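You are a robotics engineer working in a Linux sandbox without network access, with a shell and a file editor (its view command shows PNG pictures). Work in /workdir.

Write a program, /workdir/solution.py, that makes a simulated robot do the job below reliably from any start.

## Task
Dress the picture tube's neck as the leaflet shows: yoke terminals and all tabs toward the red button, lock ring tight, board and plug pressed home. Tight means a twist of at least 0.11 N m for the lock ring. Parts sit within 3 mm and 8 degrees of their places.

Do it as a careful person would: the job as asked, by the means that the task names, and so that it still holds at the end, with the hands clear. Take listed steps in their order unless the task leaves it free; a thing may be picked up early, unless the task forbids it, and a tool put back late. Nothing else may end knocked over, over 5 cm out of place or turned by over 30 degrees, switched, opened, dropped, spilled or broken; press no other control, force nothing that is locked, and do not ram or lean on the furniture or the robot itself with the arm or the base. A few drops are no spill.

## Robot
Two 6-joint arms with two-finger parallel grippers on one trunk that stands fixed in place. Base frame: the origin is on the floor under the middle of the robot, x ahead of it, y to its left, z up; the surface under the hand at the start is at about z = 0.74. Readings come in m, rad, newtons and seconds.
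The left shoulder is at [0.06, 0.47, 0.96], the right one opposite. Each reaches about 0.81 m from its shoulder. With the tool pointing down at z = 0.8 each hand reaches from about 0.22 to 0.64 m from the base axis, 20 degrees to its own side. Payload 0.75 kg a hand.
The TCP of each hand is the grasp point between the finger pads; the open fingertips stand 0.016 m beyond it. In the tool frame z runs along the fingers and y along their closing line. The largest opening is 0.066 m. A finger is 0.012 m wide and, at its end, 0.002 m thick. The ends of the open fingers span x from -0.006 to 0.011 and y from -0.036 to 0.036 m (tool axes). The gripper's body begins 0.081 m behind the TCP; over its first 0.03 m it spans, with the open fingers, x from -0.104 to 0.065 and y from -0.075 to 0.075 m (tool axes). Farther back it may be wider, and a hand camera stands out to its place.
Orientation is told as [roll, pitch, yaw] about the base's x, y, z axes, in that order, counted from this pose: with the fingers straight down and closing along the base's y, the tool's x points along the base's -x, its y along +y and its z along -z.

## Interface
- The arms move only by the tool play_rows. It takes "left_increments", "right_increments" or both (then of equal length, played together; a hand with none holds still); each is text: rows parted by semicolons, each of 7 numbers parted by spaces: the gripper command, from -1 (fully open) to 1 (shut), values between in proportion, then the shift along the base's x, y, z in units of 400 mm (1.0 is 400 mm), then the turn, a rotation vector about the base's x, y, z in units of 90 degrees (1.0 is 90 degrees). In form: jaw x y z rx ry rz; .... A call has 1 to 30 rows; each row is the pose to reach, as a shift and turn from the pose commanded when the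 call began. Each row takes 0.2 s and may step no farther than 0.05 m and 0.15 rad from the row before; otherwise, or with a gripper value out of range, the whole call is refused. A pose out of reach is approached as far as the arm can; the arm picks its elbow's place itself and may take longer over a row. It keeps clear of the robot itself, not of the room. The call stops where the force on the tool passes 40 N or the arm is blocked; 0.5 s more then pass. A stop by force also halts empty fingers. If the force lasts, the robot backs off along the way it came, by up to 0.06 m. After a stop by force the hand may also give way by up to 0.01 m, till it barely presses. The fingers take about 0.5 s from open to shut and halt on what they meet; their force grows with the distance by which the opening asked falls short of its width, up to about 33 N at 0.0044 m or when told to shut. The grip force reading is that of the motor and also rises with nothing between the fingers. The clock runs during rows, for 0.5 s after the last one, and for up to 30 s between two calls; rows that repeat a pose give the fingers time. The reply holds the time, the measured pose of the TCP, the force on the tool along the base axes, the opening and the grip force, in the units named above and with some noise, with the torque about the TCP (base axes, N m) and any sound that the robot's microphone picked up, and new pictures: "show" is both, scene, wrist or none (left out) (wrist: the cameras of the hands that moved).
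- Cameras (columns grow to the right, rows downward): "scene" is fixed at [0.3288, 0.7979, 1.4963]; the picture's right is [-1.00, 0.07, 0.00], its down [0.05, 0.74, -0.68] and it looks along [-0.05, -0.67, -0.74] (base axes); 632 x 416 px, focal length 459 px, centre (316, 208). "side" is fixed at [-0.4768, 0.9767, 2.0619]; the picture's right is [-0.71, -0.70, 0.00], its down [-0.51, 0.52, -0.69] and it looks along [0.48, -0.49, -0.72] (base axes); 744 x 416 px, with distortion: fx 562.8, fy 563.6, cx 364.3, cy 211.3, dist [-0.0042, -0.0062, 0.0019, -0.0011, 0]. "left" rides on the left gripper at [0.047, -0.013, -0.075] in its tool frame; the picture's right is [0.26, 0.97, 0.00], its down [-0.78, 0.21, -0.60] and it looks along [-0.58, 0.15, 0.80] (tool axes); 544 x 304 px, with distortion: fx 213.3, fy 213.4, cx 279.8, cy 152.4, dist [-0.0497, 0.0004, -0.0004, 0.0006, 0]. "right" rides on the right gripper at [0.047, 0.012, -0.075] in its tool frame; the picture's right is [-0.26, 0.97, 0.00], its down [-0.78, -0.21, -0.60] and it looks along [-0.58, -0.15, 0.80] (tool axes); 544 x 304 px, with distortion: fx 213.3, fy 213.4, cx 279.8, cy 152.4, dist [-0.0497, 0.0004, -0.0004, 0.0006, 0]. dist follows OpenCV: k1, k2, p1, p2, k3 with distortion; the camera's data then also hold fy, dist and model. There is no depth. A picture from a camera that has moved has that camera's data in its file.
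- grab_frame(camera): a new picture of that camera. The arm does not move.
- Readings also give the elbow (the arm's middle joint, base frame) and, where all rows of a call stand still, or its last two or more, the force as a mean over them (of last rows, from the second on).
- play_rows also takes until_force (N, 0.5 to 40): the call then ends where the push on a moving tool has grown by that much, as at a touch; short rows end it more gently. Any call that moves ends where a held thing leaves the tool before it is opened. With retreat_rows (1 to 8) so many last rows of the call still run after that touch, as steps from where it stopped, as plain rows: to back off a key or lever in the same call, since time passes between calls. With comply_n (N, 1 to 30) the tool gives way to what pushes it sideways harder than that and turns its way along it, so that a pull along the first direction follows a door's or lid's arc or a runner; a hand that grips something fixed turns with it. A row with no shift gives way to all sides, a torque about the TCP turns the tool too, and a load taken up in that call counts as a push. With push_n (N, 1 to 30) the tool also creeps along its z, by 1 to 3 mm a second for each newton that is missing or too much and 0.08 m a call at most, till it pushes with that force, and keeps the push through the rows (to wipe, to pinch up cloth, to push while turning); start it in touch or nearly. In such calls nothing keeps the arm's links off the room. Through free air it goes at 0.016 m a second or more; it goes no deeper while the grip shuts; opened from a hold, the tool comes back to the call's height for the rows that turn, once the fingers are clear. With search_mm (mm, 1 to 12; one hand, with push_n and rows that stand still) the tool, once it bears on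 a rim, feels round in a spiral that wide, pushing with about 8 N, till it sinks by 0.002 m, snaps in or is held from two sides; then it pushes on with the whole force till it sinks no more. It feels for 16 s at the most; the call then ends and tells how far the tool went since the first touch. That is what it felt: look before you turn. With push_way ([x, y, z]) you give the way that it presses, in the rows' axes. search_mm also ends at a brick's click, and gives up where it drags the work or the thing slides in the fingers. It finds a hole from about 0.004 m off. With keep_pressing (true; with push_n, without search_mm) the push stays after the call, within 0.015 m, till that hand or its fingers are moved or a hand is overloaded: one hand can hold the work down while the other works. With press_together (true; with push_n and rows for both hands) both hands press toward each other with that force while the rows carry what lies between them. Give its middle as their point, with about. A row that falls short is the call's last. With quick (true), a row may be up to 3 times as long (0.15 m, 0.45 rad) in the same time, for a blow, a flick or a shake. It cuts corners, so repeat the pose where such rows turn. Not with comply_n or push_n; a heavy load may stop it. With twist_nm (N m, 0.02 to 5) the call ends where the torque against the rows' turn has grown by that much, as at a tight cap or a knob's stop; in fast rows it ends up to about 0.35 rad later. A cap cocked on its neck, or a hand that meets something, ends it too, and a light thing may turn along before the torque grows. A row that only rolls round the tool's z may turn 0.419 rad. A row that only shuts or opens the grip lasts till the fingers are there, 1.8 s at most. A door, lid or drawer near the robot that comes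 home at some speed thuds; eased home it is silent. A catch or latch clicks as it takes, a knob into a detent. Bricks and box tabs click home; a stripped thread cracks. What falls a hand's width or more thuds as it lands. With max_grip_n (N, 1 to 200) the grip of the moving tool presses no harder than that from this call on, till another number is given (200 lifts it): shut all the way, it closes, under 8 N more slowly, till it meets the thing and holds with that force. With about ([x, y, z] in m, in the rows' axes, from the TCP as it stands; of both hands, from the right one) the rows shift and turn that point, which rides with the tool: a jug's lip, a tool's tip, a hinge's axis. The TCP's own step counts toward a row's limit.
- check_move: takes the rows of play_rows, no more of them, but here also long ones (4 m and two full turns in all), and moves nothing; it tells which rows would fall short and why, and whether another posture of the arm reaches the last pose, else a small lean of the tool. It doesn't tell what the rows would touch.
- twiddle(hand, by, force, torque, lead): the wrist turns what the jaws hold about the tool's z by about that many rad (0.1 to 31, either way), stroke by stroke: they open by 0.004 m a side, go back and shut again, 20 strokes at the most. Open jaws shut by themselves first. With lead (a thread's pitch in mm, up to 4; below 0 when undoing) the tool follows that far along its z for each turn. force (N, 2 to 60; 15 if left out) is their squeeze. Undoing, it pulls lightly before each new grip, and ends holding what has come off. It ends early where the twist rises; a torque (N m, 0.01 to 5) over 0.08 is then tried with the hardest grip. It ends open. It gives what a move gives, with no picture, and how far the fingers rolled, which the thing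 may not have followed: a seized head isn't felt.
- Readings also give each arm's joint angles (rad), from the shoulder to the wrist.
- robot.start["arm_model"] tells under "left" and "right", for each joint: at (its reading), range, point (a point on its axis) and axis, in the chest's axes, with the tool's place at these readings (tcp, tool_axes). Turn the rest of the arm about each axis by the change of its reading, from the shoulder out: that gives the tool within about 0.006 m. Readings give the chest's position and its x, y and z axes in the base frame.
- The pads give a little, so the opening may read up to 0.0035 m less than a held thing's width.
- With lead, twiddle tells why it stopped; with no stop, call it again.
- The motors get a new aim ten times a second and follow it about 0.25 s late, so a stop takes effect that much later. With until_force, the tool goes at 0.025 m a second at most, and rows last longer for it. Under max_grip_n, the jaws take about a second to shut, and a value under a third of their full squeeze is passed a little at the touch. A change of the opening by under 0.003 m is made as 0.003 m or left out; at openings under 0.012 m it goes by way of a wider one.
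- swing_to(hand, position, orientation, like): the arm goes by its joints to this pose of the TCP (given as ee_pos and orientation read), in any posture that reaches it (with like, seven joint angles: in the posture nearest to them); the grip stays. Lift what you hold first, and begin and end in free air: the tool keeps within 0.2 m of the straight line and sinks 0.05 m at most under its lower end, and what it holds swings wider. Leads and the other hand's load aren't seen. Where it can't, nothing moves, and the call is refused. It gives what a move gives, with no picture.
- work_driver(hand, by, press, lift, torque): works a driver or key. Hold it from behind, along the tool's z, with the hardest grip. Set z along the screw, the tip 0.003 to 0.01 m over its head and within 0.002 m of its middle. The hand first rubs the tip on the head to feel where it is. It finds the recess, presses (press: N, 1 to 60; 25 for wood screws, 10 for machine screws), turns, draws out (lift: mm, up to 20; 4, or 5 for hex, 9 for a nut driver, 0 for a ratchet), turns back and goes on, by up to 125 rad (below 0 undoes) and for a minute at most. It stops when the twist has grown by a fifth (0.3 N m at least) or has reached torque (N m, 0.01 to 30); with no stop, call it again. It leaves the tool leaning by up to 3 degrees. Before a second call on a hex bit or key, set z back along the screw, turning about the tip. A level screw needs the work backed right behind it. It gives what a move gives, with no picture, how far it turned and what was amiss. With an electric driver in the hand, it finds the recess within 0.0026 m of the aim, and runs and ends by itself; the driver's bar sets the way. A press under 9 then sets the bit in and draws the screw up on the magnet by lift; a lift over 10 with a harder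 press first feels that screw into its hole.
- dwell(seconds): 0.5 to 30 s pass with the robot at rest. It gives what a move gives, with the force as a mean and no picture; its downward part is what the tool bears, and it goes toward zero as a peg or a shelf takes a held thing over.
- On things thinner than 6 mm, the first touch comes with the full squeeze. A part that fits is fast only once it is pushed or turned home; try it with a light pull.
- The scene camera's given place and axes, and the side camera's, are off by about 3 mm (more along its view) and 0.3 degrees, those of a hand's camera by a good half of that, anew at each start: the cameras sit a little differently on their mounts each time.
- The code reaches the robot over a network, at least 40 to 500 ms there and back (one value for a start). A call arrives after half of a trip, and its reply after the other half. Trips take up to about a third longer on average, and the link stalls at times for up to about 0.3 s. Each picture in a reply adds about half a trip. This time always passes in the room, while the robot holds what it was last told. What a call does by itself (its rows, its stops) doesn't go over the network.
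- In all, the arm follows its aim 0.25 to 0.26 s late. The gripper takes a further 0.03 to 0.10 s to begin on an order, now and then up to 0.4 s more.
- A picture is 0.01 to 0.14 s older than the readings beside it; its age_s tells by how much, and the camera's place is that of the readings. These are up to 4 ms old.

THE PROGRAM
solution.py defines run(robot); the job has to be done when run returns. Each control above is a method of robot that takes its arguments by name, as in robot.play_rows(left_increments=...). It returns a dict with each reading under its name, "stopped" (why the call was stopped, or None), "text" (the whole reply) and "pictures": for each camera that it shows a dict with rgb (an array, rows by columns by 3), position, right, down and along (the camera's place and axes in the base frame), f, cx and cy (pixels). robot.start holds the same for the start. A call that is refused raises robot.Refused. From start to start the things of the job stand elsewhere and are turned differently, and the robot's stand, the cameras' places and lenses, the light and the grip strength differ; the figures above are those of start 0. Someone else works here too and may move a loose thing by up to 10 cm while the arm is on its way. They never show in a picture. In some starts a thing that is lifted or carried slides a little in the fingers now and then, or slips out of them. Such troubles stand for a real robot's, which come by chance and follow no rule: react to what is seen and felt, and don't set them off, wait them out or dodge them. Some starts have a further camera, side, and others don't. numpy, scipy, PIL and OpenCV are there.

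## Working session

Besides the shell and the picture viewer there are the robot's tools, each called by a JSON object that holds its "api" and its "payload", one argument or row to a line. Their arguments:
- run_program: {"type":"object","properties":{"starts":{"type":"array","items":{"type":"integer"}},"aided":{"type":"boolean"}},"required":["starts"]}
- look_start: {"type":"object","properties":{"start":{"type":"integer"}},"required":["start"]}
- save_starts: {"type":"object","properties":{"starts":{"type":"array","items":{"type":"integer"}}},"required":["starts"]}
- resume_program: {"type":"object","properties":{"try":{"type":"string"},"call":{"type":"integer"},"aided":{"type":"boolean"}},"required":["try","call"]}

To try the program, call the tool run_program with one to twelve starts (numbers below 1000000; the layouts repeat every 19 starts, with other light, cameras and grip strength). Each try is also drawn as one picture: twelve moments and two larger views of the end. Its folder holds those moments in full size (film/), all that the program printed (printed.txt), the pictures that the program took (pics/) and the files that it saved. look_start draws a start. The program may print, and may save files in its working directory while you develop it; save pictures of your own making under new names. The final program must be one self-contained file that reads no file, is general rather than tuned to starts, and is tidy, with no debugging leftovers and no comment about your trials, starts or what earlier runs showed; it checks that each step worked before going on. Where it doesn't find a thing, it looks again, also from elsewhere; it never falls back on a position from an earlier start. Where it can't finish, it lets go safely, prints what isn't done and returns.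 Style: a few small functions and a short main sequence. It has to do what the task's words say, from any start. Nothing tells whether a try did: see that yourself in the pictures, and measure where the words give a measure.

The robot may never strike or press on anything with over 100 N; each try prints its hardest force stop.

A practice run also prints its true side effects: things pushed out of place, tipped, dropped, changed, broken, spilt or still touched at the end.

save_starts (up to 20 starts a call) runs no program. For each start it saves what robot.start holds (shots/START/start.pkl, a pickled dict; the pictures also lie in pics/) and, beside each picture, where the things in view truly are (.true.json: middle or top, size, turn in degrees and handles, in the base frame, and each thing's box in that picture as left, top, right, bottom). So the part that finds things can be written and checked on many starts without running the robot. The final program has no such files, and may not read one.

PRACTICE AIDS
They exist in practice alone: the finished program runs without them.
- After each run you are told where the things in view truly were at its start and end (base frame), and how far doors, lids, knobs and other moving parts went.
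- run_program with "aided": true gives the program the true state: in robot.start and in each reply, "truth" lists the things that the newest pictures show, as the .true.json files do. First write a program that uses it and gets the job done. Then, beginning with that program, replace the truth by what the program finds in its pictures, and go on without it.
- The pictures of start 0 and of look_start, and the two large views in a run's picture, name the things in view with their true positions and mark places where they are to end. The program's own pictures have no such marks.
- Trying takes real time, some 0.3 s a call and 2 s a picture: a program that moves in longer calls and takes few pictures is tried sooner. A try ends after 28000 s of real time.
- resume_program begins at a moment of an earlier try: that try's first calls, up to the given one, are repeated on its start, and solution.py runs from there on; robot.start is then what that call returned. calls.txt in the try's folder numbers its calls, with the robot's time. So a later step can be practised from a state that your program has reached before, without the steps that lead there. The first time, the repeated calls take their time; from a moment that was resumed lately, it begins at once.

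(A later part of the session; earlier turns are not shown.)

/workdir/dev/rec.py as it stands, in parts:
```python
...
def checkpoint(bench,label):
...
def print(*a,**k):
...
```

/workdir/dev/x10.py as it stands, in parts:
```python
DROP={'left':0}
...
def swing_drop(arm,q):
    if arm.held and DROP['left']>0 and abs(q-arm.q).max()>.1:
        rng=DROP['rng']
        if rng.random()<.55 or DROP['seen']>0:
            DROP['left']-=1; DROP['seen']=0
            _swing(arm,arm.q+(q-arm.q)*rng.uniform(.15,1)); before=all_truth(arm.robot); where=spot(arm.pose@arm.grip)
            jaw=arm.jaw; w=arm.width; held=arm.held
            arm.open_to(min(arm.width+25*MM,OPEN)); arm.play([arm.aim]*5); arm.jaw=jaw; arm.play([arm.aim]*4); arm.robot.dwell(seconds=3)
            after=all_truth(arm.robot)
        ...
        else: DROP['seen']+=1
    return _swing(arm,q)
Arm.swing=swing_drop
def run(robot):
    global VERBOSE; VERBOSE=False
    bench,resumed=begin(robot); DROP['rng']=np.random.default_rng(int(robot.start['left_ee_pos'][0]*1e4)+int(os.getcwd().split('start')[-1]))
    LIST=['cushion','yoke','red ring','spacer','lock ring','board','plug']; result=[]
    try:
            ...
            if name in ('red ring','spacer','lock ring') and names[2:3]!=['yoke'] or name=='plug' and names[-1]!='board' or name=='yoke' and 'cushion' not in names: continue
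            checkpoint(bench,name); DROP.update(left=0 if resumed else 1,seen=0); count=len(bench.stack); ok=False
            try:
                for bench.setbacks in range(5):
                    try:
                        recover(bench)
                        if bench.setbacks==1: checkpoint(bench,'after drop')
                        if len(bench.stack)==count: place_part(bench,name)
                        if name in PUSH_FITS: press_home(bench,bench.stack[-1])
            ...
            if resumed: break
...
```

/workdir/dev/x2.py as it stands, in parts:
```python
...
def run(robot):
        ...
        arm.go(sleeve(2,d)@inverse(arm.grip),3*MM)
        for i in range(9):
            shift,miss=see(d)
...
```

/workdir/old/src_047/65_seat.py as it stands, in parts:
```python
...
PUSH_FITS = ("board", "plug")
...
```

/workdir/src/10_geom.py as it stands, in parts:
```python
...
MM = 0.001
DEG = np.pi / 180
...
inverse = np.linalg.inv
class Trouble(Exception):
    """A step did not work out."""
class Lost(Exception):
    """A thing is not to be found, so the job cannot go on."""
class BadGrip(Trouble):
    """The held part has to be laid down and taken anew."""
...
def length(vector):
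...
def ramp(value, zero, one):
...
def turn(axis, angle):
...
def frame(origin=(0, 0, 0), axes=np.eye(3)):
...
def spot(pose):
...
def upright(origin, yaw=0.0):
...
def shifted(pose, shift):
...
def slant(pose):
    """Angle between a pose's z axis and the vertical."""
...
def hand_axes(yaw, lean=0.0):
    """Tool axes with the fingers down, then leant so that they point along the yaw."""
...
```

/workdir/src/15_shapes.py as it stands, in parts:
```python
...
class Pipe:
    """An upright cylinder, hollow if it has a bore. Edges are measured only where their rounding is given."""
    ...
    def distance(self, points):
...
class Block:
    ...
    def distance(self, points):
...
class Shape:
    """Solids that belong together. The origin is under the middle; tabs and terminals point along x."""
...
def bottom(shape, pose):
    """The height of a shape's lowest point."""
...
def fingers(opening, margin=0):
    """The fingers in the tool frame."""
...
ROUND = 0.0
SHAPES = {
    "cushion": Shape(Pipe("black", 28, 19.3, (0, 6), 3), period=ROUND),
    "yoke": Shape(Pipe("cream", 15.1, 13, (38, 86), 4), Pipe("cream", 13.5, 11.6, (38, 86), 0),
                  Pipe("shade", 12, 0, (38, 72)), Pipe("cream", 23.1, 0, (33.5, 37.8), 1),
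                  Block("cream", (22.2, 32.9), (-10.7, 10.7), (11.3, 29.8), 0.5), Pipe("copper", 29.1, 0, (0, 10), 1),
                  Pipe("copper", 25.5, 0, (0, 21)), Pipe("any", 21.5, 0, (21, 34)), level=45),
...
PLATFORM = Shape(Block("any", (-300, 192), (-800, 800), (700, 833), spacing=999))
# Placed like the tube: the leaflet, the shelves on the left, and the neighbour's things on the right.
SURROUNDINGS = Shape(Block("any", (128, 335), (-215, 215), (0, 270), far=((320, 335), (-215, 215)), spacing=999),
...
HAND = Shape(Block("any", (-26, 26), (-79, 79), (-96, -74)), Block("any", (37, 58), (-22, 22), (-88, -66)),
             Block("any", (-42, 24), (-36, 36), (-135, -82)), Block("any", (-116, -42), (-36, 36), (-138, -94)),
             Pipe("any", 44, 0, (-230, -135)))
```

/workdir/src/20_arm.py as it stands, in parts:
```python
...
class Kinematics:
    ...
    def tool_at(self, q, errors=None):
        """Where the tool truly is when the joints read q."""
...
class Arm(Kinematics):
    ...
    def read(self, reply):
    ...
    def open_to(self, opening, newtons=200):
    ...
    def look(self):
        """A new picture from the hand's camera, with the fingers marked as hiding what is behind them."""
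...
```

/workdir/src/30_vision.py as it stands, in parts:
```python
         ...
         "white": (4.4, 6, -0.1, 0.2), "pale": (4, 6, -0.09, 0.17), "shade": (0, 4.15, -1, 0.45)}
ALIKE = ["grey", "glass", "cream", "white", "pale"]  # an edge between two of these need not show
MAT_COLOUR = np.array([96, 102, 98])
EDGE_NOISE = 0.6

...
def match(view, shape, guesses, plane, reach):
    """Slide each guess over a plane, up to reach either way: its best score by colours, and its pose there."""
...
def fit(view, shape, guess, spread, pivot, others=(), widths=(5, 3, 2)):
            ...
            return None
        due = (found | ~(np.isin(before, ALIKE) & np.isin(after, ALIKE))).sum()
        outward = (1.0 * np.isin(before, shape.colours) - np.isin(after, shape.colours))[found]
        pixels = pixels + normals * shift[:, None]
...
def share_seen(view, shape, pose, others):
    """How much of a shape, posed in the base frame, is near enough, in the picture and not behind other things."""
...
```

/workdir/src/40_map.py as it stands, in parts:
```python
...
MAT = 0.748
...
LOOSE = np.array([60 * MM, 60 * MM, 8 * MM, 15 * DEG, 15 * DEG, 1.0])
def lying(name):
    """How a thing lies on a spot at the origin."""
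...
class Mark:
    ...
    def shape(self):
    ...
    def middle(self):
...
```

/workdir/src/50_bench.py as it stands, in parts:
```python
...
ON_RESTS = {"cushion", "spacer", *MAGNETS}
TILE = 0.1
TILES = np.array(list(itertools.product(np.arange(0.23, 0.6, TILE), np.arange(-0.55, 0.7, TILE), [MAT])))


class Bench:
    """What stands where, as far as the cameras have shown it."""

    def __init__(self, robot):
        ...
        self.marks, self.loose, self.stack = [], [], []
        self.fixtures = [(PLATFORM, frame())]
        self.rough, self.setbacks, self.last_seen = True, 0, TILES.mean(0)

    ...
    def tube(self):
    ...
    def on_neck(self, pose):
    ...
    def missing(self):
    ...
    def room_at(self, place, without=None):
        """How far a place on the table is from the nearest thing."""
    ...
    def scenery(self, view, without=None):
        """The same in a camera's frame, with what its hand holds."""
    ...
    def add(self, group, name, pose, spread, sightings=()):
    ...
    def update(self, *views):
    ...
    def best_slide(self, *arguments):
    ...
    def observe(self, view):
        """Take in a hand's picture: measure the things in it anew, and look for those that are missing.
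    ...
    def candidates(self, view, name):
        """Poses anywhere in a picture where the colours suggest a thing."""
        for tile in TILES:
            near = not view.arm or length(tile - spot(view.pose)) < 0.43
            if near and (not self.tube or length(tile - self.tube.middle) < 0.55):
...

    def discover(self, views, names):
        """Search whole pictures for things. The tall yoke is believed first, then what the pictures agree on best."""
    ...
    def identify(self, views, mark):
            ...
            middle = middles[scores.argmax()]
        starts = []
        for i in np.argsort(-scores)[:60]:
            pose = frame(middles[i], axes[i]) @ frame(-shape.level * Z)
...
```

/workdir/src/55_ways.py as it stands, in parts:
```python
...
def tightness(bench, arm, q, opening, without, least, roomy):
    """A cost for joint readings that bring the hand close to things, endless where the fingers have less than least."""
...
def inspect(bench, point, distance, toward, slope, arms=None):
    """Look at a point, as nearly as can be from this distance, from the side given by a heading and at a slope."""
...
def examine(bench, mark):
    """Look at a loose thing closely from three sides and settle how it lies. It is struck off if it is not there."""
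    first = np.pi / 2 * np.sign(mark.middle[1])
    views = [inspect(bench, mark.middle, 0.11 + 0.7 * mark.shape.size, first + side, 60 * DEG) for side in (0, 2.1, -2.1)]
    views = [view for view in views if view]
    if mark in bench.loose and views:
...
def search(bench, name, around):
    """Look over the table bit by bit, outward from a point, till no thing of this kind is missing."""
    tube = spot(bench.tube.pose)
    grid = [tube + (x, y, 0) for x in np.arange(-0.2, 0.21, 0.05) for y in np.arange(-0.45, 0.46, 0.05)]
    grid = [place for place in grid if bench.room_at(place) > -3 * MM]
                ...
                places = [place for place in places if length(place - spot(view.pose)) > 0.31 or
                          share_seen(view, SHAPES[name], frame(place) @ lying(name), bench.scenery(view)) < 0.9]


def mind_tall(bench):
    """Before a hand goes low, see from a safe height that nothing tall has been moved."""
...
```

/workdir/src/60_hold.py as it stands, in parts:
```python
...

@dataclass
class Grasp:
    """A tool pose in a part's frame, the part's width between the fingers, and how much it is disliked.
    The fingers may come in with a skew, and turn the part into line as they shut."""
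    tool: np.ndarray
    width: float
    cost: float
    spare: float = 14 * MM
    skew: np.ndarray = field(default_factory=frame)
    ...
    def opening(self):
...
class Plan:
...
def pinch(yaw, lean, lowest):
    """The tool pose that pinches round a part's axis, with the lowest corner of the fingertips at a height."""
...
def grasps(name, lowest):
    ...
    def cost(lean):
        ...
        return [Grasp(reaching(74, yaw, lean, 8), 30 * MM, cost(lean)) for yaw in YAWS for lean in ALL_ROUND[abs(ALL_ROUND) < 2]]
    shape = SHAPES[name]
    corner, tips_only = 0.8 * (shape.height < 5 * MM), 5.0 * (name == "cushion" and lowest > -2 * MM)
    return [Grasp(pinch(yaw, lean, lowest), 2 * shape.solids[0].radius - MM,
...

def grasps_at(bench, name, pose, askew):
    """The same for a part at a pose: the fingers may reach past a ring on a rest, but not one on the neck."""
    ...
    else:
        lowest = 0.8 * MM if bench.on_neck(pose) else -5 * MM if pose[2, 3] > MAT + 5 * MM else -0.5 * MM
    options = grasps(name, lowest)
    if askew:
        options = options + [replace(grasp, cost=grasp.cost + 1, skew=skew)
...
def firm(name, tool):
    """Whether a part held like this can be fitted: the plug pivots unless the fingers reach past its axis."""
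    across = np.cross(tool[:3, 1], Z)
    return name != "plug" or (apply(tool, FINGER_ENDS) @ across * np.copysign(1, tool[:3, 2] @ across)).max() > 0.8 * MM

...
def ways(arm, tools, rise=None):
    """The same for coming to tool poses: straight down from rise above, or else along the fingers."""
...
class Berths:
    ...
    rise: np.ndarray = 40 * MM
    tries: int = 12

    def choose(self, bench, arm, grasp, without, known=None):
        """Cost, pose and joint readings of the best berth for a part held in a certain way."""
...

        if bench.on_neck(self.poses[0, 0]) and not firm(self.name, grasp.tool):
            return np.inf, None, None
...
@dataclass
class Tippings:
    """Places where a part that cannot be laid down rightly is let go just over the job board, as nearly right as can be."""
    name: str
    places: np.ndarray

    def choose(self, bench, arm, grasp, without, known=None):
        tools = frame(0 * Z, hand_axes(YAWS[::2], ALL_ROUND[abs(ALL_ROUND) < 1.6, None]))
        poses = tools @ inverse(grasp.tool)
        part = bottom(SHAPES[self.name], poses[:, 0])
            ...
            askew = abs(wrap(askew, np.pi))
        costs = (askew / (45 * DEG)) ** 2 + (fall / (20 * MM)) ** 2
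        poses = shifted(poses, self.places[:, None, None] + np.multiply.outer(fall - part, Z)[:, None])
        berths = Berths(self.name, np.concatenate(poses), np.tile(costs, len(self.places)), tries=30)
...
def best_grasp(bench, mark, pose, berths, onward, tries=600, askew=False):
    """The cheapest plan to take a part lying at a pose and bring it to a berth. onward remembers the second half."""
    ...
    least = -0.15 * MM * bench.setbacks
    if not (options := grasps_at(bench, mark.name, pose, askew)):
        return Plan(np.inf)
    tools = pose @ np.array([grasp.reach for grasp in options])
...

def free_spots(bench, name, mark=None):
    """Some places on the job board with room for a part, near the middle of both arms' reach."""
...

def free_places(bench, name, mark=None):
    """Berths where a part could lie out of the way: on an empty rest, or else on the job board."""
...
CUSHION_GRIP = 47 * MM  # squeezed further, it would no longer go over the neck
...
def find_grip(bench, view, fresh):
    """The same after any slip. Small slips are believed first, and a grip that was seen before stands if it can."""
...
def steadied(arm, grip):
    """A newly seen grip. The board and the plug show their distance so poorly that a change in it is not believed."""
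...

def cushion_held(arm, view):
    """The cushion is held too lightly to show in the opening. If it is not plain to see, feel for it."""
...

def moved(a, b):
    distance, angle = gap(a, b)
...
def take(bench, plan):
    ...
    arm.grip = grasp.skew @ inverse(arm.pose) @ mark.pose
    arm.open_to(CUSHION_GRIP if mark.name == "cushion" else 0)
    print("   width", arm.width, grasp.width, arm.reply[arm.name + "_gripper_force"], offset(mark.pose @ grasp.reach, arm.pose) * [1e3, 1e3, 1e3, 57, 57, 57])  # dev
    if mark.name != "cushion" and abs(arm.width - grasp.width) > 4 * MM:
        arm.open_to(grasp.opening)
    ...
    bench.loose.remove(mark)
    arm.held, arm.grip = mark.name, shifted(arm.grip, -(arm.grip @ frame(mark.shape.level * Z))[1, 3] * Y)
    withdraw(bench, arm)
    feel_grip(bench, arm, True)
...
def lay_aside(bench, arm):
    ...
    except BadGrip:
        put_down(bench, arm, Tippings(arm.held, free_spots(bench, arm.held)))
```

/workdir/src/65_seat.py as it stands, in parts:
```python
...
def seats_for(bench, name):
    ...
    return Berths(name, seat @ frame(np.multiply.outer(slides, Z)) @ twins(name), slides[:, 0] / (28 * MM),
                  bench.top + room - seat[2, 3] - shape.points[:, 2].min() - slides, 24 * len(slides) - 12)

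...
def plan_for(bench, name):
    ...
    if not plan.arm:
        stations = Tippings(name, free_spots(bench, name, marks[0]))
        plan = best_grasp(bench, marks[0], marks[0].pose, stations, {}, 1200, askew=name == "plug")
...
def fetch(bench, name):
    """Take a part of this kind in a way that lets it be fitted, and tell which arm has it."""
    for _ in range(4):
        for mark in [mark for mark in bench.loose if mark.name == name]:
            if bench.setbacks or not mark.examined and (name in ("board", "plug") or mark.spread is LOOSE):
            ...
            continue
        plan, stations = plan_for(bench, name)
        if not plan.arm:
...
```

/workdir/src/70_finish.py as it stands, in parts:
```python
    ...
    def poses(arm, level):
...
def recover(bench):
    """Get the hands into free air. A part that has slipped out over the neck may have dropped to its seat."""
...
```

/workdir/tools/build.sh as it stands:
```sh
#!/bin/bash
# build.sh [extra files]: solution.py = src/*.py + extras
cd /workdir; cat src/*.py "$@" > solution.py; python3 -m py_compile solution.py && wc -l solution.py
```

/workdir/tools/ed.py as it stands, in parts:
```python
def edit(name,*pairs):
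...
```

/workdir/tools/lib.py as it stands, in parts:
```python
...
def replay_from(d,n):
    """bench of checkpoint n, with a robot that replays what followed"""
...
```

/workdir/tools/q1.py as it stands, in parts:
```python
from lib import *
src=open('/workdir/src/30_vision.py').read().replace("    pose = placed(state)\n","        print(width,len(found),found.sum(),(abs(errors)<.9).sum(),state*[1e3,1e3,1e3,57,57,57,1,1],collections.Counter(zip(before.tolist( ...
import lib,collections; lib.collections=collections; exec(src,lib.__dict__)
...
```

View /workdir/start0/pics/000_side.png

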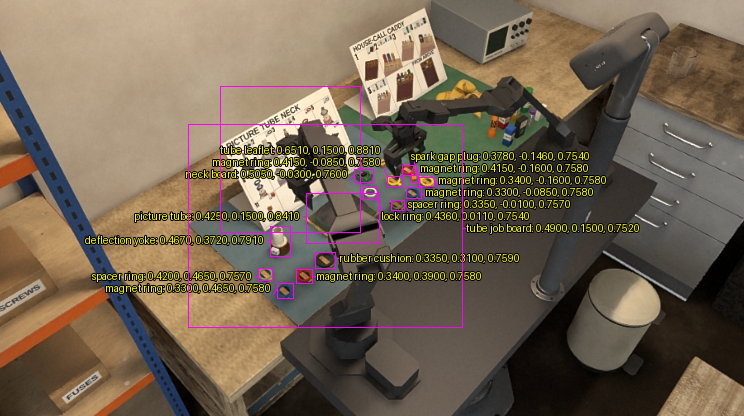

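```bash
cd /workdir; cat > /tmp/e1.py <<'E'
exec(open('/workdir/tools/ed.py').read())
edit('15_shapes',('# Placed like the tube: the leaflet','ARM_BASE = Shape(Pipe("any", 105, 0, (-130, 50)))\n# Placed like the tube: the leaflet'))
edit('30_vision',('''ALIKE = ["grey", "glass", "cream", "white", "pale"]  # an edge between two of these need not show
''','''ALIKE = ["grey", "glass", "cream", "white", "pale"]  # an edge between two of these need not show
DUSKY = ["black", "slate"]  # between these it shows only at times
'''),
('''        due = (found | ~(np.isin(before, ALIKE) & np.isin(after, ALIKE))).sum()
''','''        due = np.maximum(found, 1 - np.isin([before, after], ALIKE).all(0) - np.isin([before, after], DUSKY).all(0) / 2).sum()
'''))
edit('50_bench',('''[MAT])))
''','''[MAT])))
# Where a ring that has fallen may lean on the tube.
LEANING = [upright((x * MM, y * MM, 30 * MM), yaw * DEG) @ frame(0 * Z, turn(Y, 52 * DEG)) for x, y, yaw in
           ((72, -35, 0), (72, 35, 0), (56, 72, 45), (25, 89, 90), (-25, 89, 90), (-56, 72, 135))]
LEANING += [upright(0 * Z, np.pi) @ pose for pose in LEANING]
'''),
('''        self.fixtures = [(PLATFORM, frame())]
''','''        self.fixtures = [(PLATFORM, frame())] + [(ARM_BASE, frame(arm.shoulder)) for arm in self.arms]
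'''),
(('''        for tile in TILES:
''','''    def discover('''),'''        starts = [(frame(tile + 8 * MM * Z * (name in ON_RESTS)) @ lying(name), TILE / 2) for tile in TILES
                  if not self.tube or length(tile - self.tube.middle) < 0.55]
        if self.setbacks and name in ON_RESTS:
            starts += [(self.tube.pose @ pose, TILE / 4) for pose in LEANING]
        for pose, reach in starts:
            if not view.arm or length(spot(pose - view.pose)) < 0.43:
                score, pose = self.best_slide(view, name, pose, reach, np.pi)
                for _ in range(2 * (score > 0.25)):
                    score, pose = self.best_slide(view, name, pose, SHAPES[name].size / 4 + 3 * MM)
                if score > 0.4 and share_seen(view, SHAPES[name], pose, self.scenery(view)) > 0.8:
                    yield pose

'''))
edit('55_ways',(('''    first = np.pi / 2 * np.sign(mark.middle[1])
''','''    views = [view for view in views if view]'''),'''    first, apart = np.pi / 2 * np.sign(mark.middle[1]), 2.1
    if bench.tube.shape.distance(bench.tube.pose, mark.middle[None])[0] < 20 * MM and not bench.on_neck(mark.pose):
        first, apart = np.arctan2(*(mark.middle - bench.tube.middle)[1::-1]), 0.9
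    views = [inspect(bench, mark.middle, 0.11 + 0.7 * mark.shape.size, first + side * apart, 60 * DEG) for side in (0, 1, -1)]
'''))
edit('60_hold',(('''    shape = SHAPES[name]
    corner, tips_only''','''def grasps_at('''),'''    shape, ring = SHAPES[name], SHAPES[name].solids[0]
    corner, tips_only = 0.8 * (shape.height < 5 * MM), name == "cushion" and lowest > -2 * MM
    across = [Grasp(pinch(yaw, lean, lowest), 2 * ring.radius - MM, cost(lean) + corner * (i % 2) + tips_only * (3 + 5 * lean ** 2))
              for i, yaw in enumerate(YAWS) for lean in LEANS if shape.period == ROUND or abs(np.sin(yaw)) < 0.88]
    by_wall = [Grasp(pinch(yaw, lean, lowest) @ frame(side * (ring.radius + ring.bore) / 2 * Y), ring.radius - ring.bore, cost(lean))
               for yaw in YAWS for lean in LEANS for side in (-1, 1) if name == "cushion"]
    return across + by_wall


'''),
('''    else:
        lowest = 0.8 * MM if bench.on_neck(pose) else -5 * MM if pose[2, 3] > MAT + 5 * MM else -0.5 * MM
''','''    elif bench.on_neck(pose):
        lowest = 0.8 * MM
    else:
        lowest = -5 * MM if pose[2, 3] > MAT + 5 * MM and slant(pose) < 25 * DEG else -0.5 * MM
'''),
('''    """Whether a part held like this can be fitted: the plug pivots unless the fingers reach past its axis."""
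    across = np.cross(tool[:3, 1], Z)
''','''    """Whether a part held like this can be fitted. A finger in the cushion's bore is in the neck's way,
    and the plug pivots unless the fingers reach past its axis."""
    if name == "cushion":
        return abs(inverse(tool)[1, 3]) < 10 * MM
    across = np.cross(tool[:3, 1], Z)
'''),
('''    tries: int = 12
''','''    tries: int = 12
    final: bool = False  # whether these are the part's seat
'''),
('''        if bench.on_neck(self.poses[0, 0]) and not firm''','''        if self.final and not firm'''),
('''    places: np.ndarray

''','''    places: np.ndarray
    final = False

'''),
('''    if not (options := grasps_at(bench, mark.name, pose, askew)):
        return''','''    options = [grasp for grasp in grasps_at(bench, mark.name, pose, askew) if not berths.final or firm(mark.name, grasp.tool)]
    if not options:
        return'''),
(('''def cushion_held(''','''def moved('''),'''def squeezing(arm):
    """Whether the hand holds the cushion across its width, which is too light a grip to show in the opening."""
    return arm.held == "cushion" and firm(arm.held, inverse(arm.grip))


def feel_for_cushion(arm, view):
    """Where the cushion is not plain to see in the fingers, shut them gently: with nothing between them they meet."""
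    guess = inverse(arm.eye) @ arm.grip
    scores, _ = match(view, SHAPES["cushion"], guess[None], guess @ frame(6 * MM * Z), 10 * MM)
    print("   cushion", scores)  # dev
    if scores[0] < 0.3:
        arm.open_to(0, 5)
        if arm.width > 3 * MM:
            arm.open_to(CUSHION_GRIP)


def feel_grip(bench, arm, fresh=False):
    """Look how the part sits in the fingers, with nothing in front of it."""
    view = arm.look()
    if fresh and squeezing(arm):
        feel_for_cushion(arm, view)
    if arm.width < 3 * MM:
        raise Trouble(f"the {arm.held} has slipped out of the fingers")
    if arm.held != "cushion":
        share, grip = find_grip(bench, view, fresh)
        if share < (0.27 if arm.held in PUSH_FITS else 0.45):
            raise BadGrip(f"the {arm.held} is not seen in the fingers")
        arm.grip = steadied(arm, grip)
    return bench.observe(view)


'''),
('''    arm.open_to(CUSHION_GRIP if mark.name == "cushion" else 0)
''','''    lightly = mark.name == "cushion" and firm(mark.name, grasp.tool)
    arm.open_to(CUSHION_GRIP if lightly else 0)
'''),
('''    if mark.name != "cushion" and abs(''','''    if not lightly and abs('''),
('''    arm.held, arm.grip = mark.name, shifted(arm.grip, -(arm.grip @ frame(mark.shape.level * Z))[1, 3] * Y)
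''','''    aside = (inverse(grasp.tool) - arm.grip) @ frame(mark.shape.level * Z)
    arm.held, arm.grip = mark.name, shifted(arm.grip, aside[1, 3] * Y)
'''))
edit('65_seat',('''24 * len(slides) - 12)''','''24 * len(slides) - 12, True)'''),
(('''    for _ in range(4):
        for mark in [mark for mark in bench.loose if mark.name == name]:''','''        plan, stations = plan_for'''),'''    def doubtful():
        return [mark for mark in bench.loose if mark.name == name and mark not in checked and
                (bench.setbacks or not mark.examined and (name in PUSH_FITS or mark.spread is LOOSE))]

    checked = []
    for _ in range(6):
        for mark in doubtful():
            examine(bench, mark)
            checked.append(mark)
        mind_tall(bench)
        if name in bench.missing():
            search(bench, name, bench.last_seen)
            if name in bench.missing():
                raise Lost(f"the {name} is nowhere to be seen")
        if doubtful():
            continue
'''))
E
python /tmp/e1.py; cat tools/ed.py; grep -n "def fetch" -A32 src/65_seat.py
```

```text
def edit(name,*pairs):
    p=f'/workdir/src/{name}.py'; s=open(p).read()
    for a,b in pairs:
        if isinstance(a,tuple):
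            i=s.index(a[0]); j=s.index(a[1],i) if a[1] else len(s); s=s[:i]+b+s[j:]
        else:
            assert a in s,a; s=s.replace(a,b)
    open(p,'w').write(s)
185:def fetch(bench, name):
186-    """Take a part of this kind in a way that lets it be fitted, and tell which arm has it."""
187-    def doubtful():
188-        return [mark for mark in bench.loose if mark.name == name and mark not in checked and
189-                (bench.setbacks or not mark.examined and (name in PUSH_FITS or mark.spread is LOOSE))]
190-
191-    checked = []
192-    for _ in range(6):
193-        for mark in doubtful():
194-            examine(bench, mark)
195-            checked.append(mark)
196-        mind_tall(bench)
197-        if name in bench.missing():
198-            search(bench, name, bench.last_seen)
199-            if name in bench.missing():
200-                raise Lost(f"the {name} is nowhere to be seen")
201-        if doubtful():
202-            continue
203-        plan, stations = plan_for(bench, name)
204-        if not plan.arm:
205-            raise Trouble(f"no way is found to bring the {name} to the neck")
206-        take(bench, plan)
207-        if not stations:
208-            return plan.arm
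209-        mind_tall(bench)
210-        put_down(bench, plan.arm, stations)
211-    raise Trouble(f"the {name} is not to be had")
```

```bash
cd /workdir; cat > /tmp/e1.py <<'E'
exec(open('/workdir/tools/ed.py').read())
edit('55_ways',('''                          share_seen(view, SHAPES[name], frame(place) @ lying(name), bench.scenery(view)) < 0.9]
''','''                          share_seen(view, SHAPES[name], frame(place) @ lying(name), bench.scenery(view)) < 0.9]
                for mark in [mark for mark in bench.loose if mark.name == name and mark not in known]:
                    examine(bench, mark)
'''),
('''    tube = spot(bench.tube.pose)
    grid = [tube''','''    tube, known = spot(bench.tube.pose), list(bench.loose)
    grid = [tube'''))
E
python /tmp/e1.py; for s in 193 194 202 208; do echo "== $s"; awk '/DROPPED board/{p=1} p' runs/061_start$s/log.txt | grep -v "pads\|REFUSED\|mark \[" | cut -c1-150 | head -32; done
```

```text
== 193
DROPPED board from [ 443. -100.  861.] -> [('neck boar', (0.44, -0.149, 0.76), 75.0, 180)]
  setback: the right arm was stopped: the held thing left the tool.
== checkpoint 237 after drop cpu 159
   found board 0.42 [ 440.07 -149.61  748.  ] -19.99999999999776
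   examined board [ 439.32 -152.9   772.79] slant 179 [np.float64(0.93), np.float64(0.94), np.float64(0.94)]
   direct inf ferry inf 12 196.00285841
   tipping inf 196.702215218
  setback: no way is found to bring the board to the neck.
   examined board [ 439.33 -152.59  745.15] slant 1 [np.float64(0.79), np.float64(0.8), np.float64(0.76)]
board right cost 0.18 lean 15 True [ 0.74  0.88  1.19 -0.07  1.27  2.67] cpu 225 607.5
   width 0.0447 0.046 32.2 [-0.68 -0.89 -0.54  0.21 -0.22 -0.1 ]
   grip [0.58 0.56 0.23 0.54 0.51] 5 0.56 [ 0.01 -0.56  1.7   0.11 -0.73 -0.27] 0.0447
   grip [0.51 0.4  0.37 0.53 0.4 ] 5 0.53 [-1.61 -0.19  2.48  0.41 -0.49 -0.76] 0.0447
   miss [ 0.47  0.92 -0.29  0.72  0.47  0.55] shift [ 0.57  0.59 -0.01]
   miss [ 1.38  0.43 -1.01  0.01 -0.01 -0.08] shift [0.75 0.53 0.09]
   miss [ 0.64  0.94  1.29  0.15 -0.17 -0.01] shift [ 0.61  0.61 -0.01]
   entered [ 0.31 -1.22  0.16 -0.4   0.11 -0.62] share 0.51 tipped 0.7 [-5.2, -8.9, -0.2]
   grip [0.49 0.32 0.23 0.5  0.52] 5 0.52 [-0.89 -0.04  1.56  0.56 -0.31  0.29] 0.0447
   miss [ 1.44 -0.03 -0.79  0.13 -0.42 -0.08] shift [0.35 0.43 0.02]
   miss [ 0.69  0.37 -0.59  0.14 -0.15 -0.05] shift [0.79 0.58 0.16]
   entered [-0.34 -1.84 -0.15 -0.55  0.24 -0.79] share 0.49 tipped 0.7 [-3.4, -6.7, -0.8]
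   grip [0.56 0.42 0.39 0.57 0.56] 5 0.56 [-0.69 -0.08  1.35  0.33  0.07  0.25] 0.0447
   miss [ 0.88  1.74  1.25  0.26  0.02 -0.1 ] shift [ 0.82  0.37 -0.01]
   miss [-0.87 -0.2  -0.45  0.01  0.22 -0.08] shift [0.53 0.3  0.04]
   entered [-2.19 -1.28  0.1  -0.49  0.62  0.37] share 0.48 tipped 0.1 [-3.3, -5.7, -0.8]
   grip [0.48 0.36 0.44 0.46 0.51] 5 0.51 [-0.72  0.04  1.39 -0.07 -0.06 -0.09] 0.0447
   miss [ 1.32 -0.03  0.   -0.01 -0.05  0.24] shift [1.43 0.17 0.25]
   miss [-0.17 -0.16  0.42 -0.02  0.03  0.17] shift [0.83 0.35 0.12]
   entered [ 0.91 -2.34 -0.19 -0.72  0.2  -0.36] share 0.47 tipped 0.8 [6.6, 10.1, 7.4]
   grip [0.49 0.39 0.34 0.53 0.43] 5 0.53 [-1.23 -0.05  2.57  0.04 -0.35 -0.32] 0.0447
  setback: the board cannot be set down as it is held.
   grip [0.48 0.45 0.35 0.49 0.48] 5 0.48 [-0.55  0.07  0.99  0.11  0.56  0.85] 0.0447
== 194
DROPPED board from [ 439.   -3. 1056.] -> [('neck boar', (0.486, -0.044, 0.761), -66.0, 176)]
  setback: the left arm was stopped: the held thing left the tool.
== checkpoint 677 after drop cpu 372
   found board 0.44 [485.78 -46.7  748.  ] 19.99999999999776
   examined board [486.55 -45.2  773.42] slant 177 [np.float64(0.96), np.float64(0.96), np.float64(0.91)]
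   direct inf ferry inf 48 403.525689054
   tipping inf 405.080708205
  setback: no way is found to bring the board to the neck.
   examined board [486.58 -45.49 772.74] slant 177 [np.float64(0.93), np.float64(0.96), np.float64(0.95)]
   direct inf ferry inf 48 431.946904843
   tipping inf 433.58335951
  setback: no way is found to bring the board to the neck.
   examined board [486.44 -45.13 773.41] slant 177 [np.float64(0.95), np.float64(0.96), np.float64(0.92)]
   direct inf ferry inf 48 460.383877675
   tipping inf 462.023774519
  setback: no way is found to bring the board to the neck.
   examined board [486.3  -45.25 773.35] slant 177 [np.float64(0.93), np.float64(0.97), np.float64(0.95)]
   direct inf ferry inf 48 488.449645678
   tipping 11.195427888454123 489.870891195
board left cost 11.20 lean 150 True [0.82 1.05 0.93 0.3  0.67 2.58] cpu 490 1307.3
  setback: the left arm does not get to its place.
RESULT ('board', False, 4)
end [('cushion', True, 2), ('yoke', True, 2), ('red ring', True, 1), ('spacer', True, 1), ('lock ring', False, 4), ('board', False, 4)]
== 202
DROPPED board from [ 435. -165.  988.] -> [('neck boar', (0.473, -0.232, 0.76), 172.0, 180)]
  setback: the right arm was stopped: the held thing left the tool.
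== checkpoint 651 after drop cpu 446
   found board 0.36 [ 475.38 -221.73  748.  ] 79.9999999999835
   turned board 0.27 79.99999999995998
   examined board [ 477.65 -227.71  774.29] slant 179 [np.float64(0.98), np.float64(0.92), np.float64(0.85)]
   direct inf ferry inf 48 495.76459474
   tipping 7.2253794602519505 498.015132333
board right cost 7.23 lean 158 True [ 0.61  0.59  1.83 -0.54  0.52 -1.92] cpu 498 1365.2
   width 0.0449 0.046 27.0 [ 0.67 -0.26  0.1   0.15  0.15 -0.09]
   grip [0.98] 1 0.98 [-0.22  0.03  0.87  0.06 -0.21 -0.18] 0.0449
   examined board [482.14 101.39 773.42] slant 144 [np.float64(0.91), np.float64(0.71), np.float64(0.86)]
   examined board [482.37 101.56 772.78] slant 144 [np.float64(0.85), np.float64(0.8), np.float64(0.91)]
   direct inf ferry inf 48 575.932259509
   tipping 4.069390308439088 578.383579349
board left cost 4.07 lean 98 False [ 0.53  0.72  1.77 -1.39 -0.43  0.99] cpu 578 1523.2
  setback: the board is not where it was.
   examined board [482.41 101.6  772.71] slant 144 [np.float64(0.86), np.float64(0.81), np.float64(0.92)]
   direct inf ferry inf 48 614.988880142
   tipping 4.366021750677991 616.85146958
board left cost 4.37 lean 113 True [0.58 0.71 1.63 0.83 0.45 1.92] cpu 617 1587.9
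  setback: the left arm does not get to its place.
   shifted board 12.333166313502874
   examined board [486.15  99.1  773.87] slant 140 [np.float64(0.7), np.float64(0.8), np.float64(0.85)]
   direct 2.9122704734230083 ferry inf 48 651.940924373
board left cost 2.91 lean 105 False [ 0.57  0.71  1.63  1.01  0.44 -1.38] cpu 652 1667.5
  setback: the left arm does not get to its place.
   shifted board 16.058675958700693
   examined board [490.98 117.18 771.3 ] slant 152 [np.float64(0.89), np.float64(0.92), np.float64(0.95)]
   direct inf ferry inf 48 683.627966293
   tipping 4.052313651046758 685.585735906
board left cost 4.05 lean 105 False [ 0.94  0.9   1.38 -0.98  0.96  2.02] cpu 686 1726.5
== 208
DROPPED board from [ 442.  -69. 1007.] -> [('neck boar', (0.498, -0.001, 0.762), 18.0, 151)]
  setback: the right arm was stopped: the held thing left the tool.
== checkpoint 518 after drop cpu 316
   found board 0.39 [494.74  -7.87 748.  ] 19.99999999999777
   turned board 0.37 79.99999999995995
   examined board [494.48  -5.24 770.85] slant 154 [np.float64(0.76), np.float64(1.0), np.float64(0.97)]
   direct inf ferry inf 48 349.051183383
   tipping inf 349.557920096
  setback: no way is found to bring the board to the neck.
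   examined board [494.63  -5.27 770.76] slant 154 [np.float64(0.92), np.float64(0.99), np.float64(0.93)]
   direct inf ferry inf 48 377.665268796
   tipping inf 378.149135489
  setback: no way is found to bring the board to the neck.
   examined board [494.    -5.35 771.83] slant 154 [np.float64(0.92), np.float64(0.94), np.float64(0.97)]
   direct inf ferry inf 48 408.315028929
   tipping inf 408.827998425
  setback: no way is found to bring the board to the neck.
   examined board [493.92  -5.14 772.04] slant 153 [np.float64(0.92), np.float64(0.97), np.float64(0.92)]
   direct inf ferry inf 48 437.635015831
   tipping inf 438.098759945
  setback: no way is found to bring the board to the neck.
RESULT ('board', False, 4)
end [('cushion', True, 3), ('yoke', False, 2), ('board', False, 4)]
```

```bash
cd /workdir/tools; cat > flip.py <<'E'
from lib import *
import lib
for d,cp,p,yaw,tilt in (('061_start193',237,(.4393,-.1529,.7728),75,180),('061_start194',677,(.4865,-.0452,.7734),-66,177),('061_start202',651,(.4776,-.2277,.7743),172,180),('061_start208',518,(.4945,-.005,.771),18,154)):
    b=replay_from(d,cp); b.loose=[m for m in b.loose if m.name=='plug']; b.setbacks=1
    b.fixtures+=[(ARM_BASE,frame(a.shoulder)) for a in b.arms]
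    m=b.add(b.loose,'board',frame(p,turn(Z,yaw*DEG)@turn(Y,tilt*DEG)),LOOSE)
    print(d,'tube',spot(b.tube.pose),'spots',free_spots(b,'board',m)[:,:2].tolist().__repr__()[:0],free_spots(b,'board',m)[:,:2].ravel())
    opts=grasps_at(b,'board',m.pose,False); tools=m.pose@np.array([g.reach for g in opts])
    for arm in b.arms:
        c,q=ways(arm,tools); ok=[i for i in range(len(opts)) if c[i]<9 and tightness(b,arm,q[i],opts[i].opening,m,-.6*MM,25*MM)<9]
        print('  ',arm.name,len(opts),np.isfinite(c).sum(),len(ok),sorted({round(180-slant(opts[i].tool)/DEG) for i in ok}))
    t=time.process_time(); st=Tippings('board',free_spots(b,'board',m)); pl=best_grasp(b,m,m.pose,st,{},1200); print('   tipping',pl.cost,time.process_time()-t)
    if pl.arm:
        c,pose,q=st.choose(b,pl.arm,pl.grasp,m); print('    ',pl.arm.name,180-slant(pl.grasp.tool)/DEG,'->',slant(pose)/DEG,spot(pose),'fall',(bottom(m.shape,pose)-MAT)*1e3)
E
python flip.py
```

```text
061_start193 tube [ 0.38 -0.    0.75] spots  [0.38 0.2  0.44 0.2  0.38 0.26 0.44 0.26]
   left 120 0 0 []
   right 120 98 71 [128, 135, 143, 150, 158, 165, 173, 180]
   tipping 7.557351335173684 1.296083672
     right 150.00000000000136 -> 82.5000000000049 [0.37 0.19 0.78] fall 8.484485226898709
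061_start194 tube [0.37 0.2  0.75] spots  [0.37 0.4  0.43 0.4  0.37 0.46 0.43 0.46]
   left 121 19 0 []
   right 121 50 25 [128, 135, 143, 150, 158, 165, 173]
   tipping inf 0.6109398349999999
061_start202 tube [ 0.38 -0.1   0.75] spots  [0.38 0.1  0.44 0.1  0.38 0.16 0.44 0.16]
   left 120 0 0 []
   right 120 100 34 [143, 150, 158, 165, 173, 180]
   tipping 7.2308529488697575 1.3706720500000005
     right 157.50000000000074 -> 97.49999999999288 [0.43 0.1  0.77] fall 0.08178021336158192
061_start208 tube [ 0.37 -0.01  0.75] spots  [0.37 0.19 0.43 0.19 0.37 0.25 0.43 0.25]
   left 60 0 0 []
   right 60 22 0 []
   tipping inf 0.27283516999999957
```

```bash
cd /workdir; cat > /tmp/e1.py <<'E'
exec(open('/workdir/tools/ed.py').read())
edit('60_hold',(('def free_spots(','def free_places('),'''def free_spots(bench, name, mark, count=4, margin=14 * MM):
    """Some places on the job board with room for a part, near the middle of both arms' reach."""
    grid = [spot(bench.tube.pose) + (x, y, 0) for x in np.arange(-0.16, 0.1, 0.02) for y in np.arange(-0.32, 0.33, 0.02)]
    places = []
    for place in sorted(grid, key=lambda place: length(place[:2] - (0.36, 0))):
        if len(places) < count and all(length(place - other) > 55 * MM for other in places):
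            places += [place] * int(bench.room_at(place, mark) > SHAPES[name].radius + margin)
    return np.reshape(places, (-1, 3))


'''),
('''@dataclass
class Tippings:
    """Places where a part that cannot be laid down rightly is let go just over the job board, as nearly right as can be."""
    name: str
    places: np.ndarray
    final = False

''','''class Tippings:
    """Places where a part that cannot be laid down rightly is let go just over the job board, as nearly right as can be."""
    final = False

    def __init__(self, bench, name, mark=None):
        self.name, self.places = name, free_spots(bench, name, mark, 10, 2 * MM)

'''),
('Tippings(arm.held, free_spots(bench, arm.held))','Tippings(bench, arm.held)'))
edit('65_seat',('Tippings(name, free_spots(bench, name, marks[0]))','Tippings(bench, name, marks[0])'))
edit('50_bench',('''        starts = []
        for i in np.argsort''','''        starts = [mark.pose] * mark.examined
        for i in np.argsort'''))
E
python /tmp/e1.py; cd tools; sed -i "s/st=Tippings('board',free_spots(b,'board',m))/st=Tippings(b,'board',m); print('   ',st.places[:,:2].ravel())/" flip.py; python flip.py | grep -v "left\|right [0-9]* [0-9]"
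```

```text
061_start193 tube [ 0.38 -0.    0.75] spots  [0.38 0.2  0.44 0.2  0.38 0.26 0.44 0.26]
    [ 0.24 -0.    0.24  0.06  0.24 -0.06  0.24  0.12  0.36  0.18  0.36 -0.18  0.42  0.18  0.42 -0.18  0.36  0.24  0.46  0.22]
   tipping 6.48204146513554 3.38011015
     right 150.00000000000136 -> 90.00000000000284 [ 0.36 -0.19  0.77] fall 0.15807607292439574
061_start194 tube [0.37 0.2  0.75] spots  [0.37 0.4  0.43 0.4  0.37 0.46 0.43 0.46]
    [ 0.35  0.02  0.41  0.02  0.45 -0.02  0.23  0.1   0.23  0.16  0.23  0.22  0.23  0.28  0.35  0.38  0.41  0.38  0.45  0.42]
   tipping 6.348232686593383 2.0536520449999998
     right 150.00000000000136 -> 90.00000000000284 [0.35 0.01 0.77] fall 0.004425700262489229
061_start202 tube [ 0.38 -0.1   0.75] spots  [0.38 0.1  0.44 0.1  0.38 0.16 0.44 0.16]
    [ 0.36  0.08  0.42  0.08  0.24  0.    0.24 -0.06  0.36  0.14  0.42  0.14  0.24 -0.12  0.46  0.18  0.24 -0.18  0.36 -0.28]
   tipping 7.685854653070198 2.637925257000001
     right 157.50000000000074 -> 97.49999999999288 [ 0.36 -0.28  0.77] fall 0.08178021336158192
061_start208 tube [ 0.37 -0.01  0.75] spots  [0.37 0.19 0.43 0.19 0.37 0.25 0.43 0.25]
    [ 0.23 -0.01  0.23  0.05  0.23 -0.07  0.23  0.11  0.35  0.17  0.41  0.17  0.35 -0.19  0.41 -0.19  0.45  0.21  0.35  0.23]
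   tipping inf 0.15235305400000065
```

```bash
cd /workdir; cat > /tmp/e1.py <<'E'
exec(open('/workdir/tools/ed.py').read())
edit('60_hold',('''        costs = (askew / (45 * DEG)) ** 2 + (fall / (20 * MM)) ** 2
''','''        costs = (askew / (45 * DEG)) ** 2 + 4 * ramp(askew, 65 * DEG, 90 * DEG) + (fall / (20 * MM)) ** 2
'''))
E
python /tmp/e1.py; cd tools; python flip.py | grep  "tipping\|->"; python - <<'E'
from lib import *
for lean in range(-90,91,15):
    T=frame(0*Z,hand_axes(0,lean*DEG)); print(lean,round((bottom(HAND,T))*1e3),round(bottom(fingers(.046),T)*1e3),end=' | ')
E
```

```text
   tipping 7.7829110006658855 3.7361329999999997
     right 142.50000000000213 -> 67.50000000001505 [ 0.36 -0.19  0.78] fall 19.723017365762097
   tipping 7.744007713681752 2.244846559
     right 150.00000000000136 -> 67.50000000000794 [0.35 0.01 0.8 ] fall 31.504094555836136
   tipping 12.844276155120129 2.348020506000001
     right 150.00000000006264 -> 104.99999999996639 [ 0.36 -0.28  0.77] fall 0.0817802133614709
   tipping inf 0.273064862
-90 -116 -33 | -75 -88 -17 | -60 -53 -10 | -45 -16 -13 | -30 23 -15 | -15 61 -16 | 0 66 -16 | 15 49 -18 | 30 28 -18 | 45 6 -17 | 60 -17 -15 | 75 -39 -18 | 90 -58 -34 | 
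```

```bash
cd /workdir; python - <<'E'
s=open('dev/x10.py').read()
s=s.replace("if arm.held and DROP['left']>0 and abs(q-arm.q).max()>.1:","if arm.held and DROP['left']>0 and abs(q-arm.q).max()>.1 and DROP.get('on') and (arm.held!='cushion' or length(spot(arm.tool_at(q))[:2]-DROP['tube'])<.1):")
s=s.replace("if rng.random()<.55 or DROP['seen']>0:","if rng.random()<.7 or DROP['seen']>0:")
s=s.replace("def run(robot):","""_thread=thread_on
def thread_on(bench,arm):
    DROP.update(on=True,tube=spot(bench.tube.pose)[:2])
    try: _thread(bench,arm)
    finally: DROP['on']=False
def run(robot):""")
s=s.replace("LIST=['cushion','yoke','red ring','spacer','lock ring','board','plug']","LIST=['cushion','board']")
s=s.replace("left=0 if resumed else 1","left=0 if resumed else 3 if name=='cushion' else 2").replace("range(5)","range(9)")
s=s.replace("if bench.setbacks==1: checkpoint(bench,'after drop')","if bench.setbacks: checkpoint(bench,'after drop')")
s=s.replace("                        recover(bench)\n                        if bench.setbacks: checkpoint(bench,'after drop')\n","                        if bench.setbacks: checkpoint(bench,'after setback')\n                        recover(bench)\n")
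open('dev/x11.py','w').write(s)
E
tools/build.sh dev/rec.py dev/x11.py; python tools/names.py 2>&1 | tail -5
```

```text
2350 solution.py
unused local way_stations tries
unused local true_near key
unused local swing_drop before
unused local swing_drop w
undefined ['self']
```

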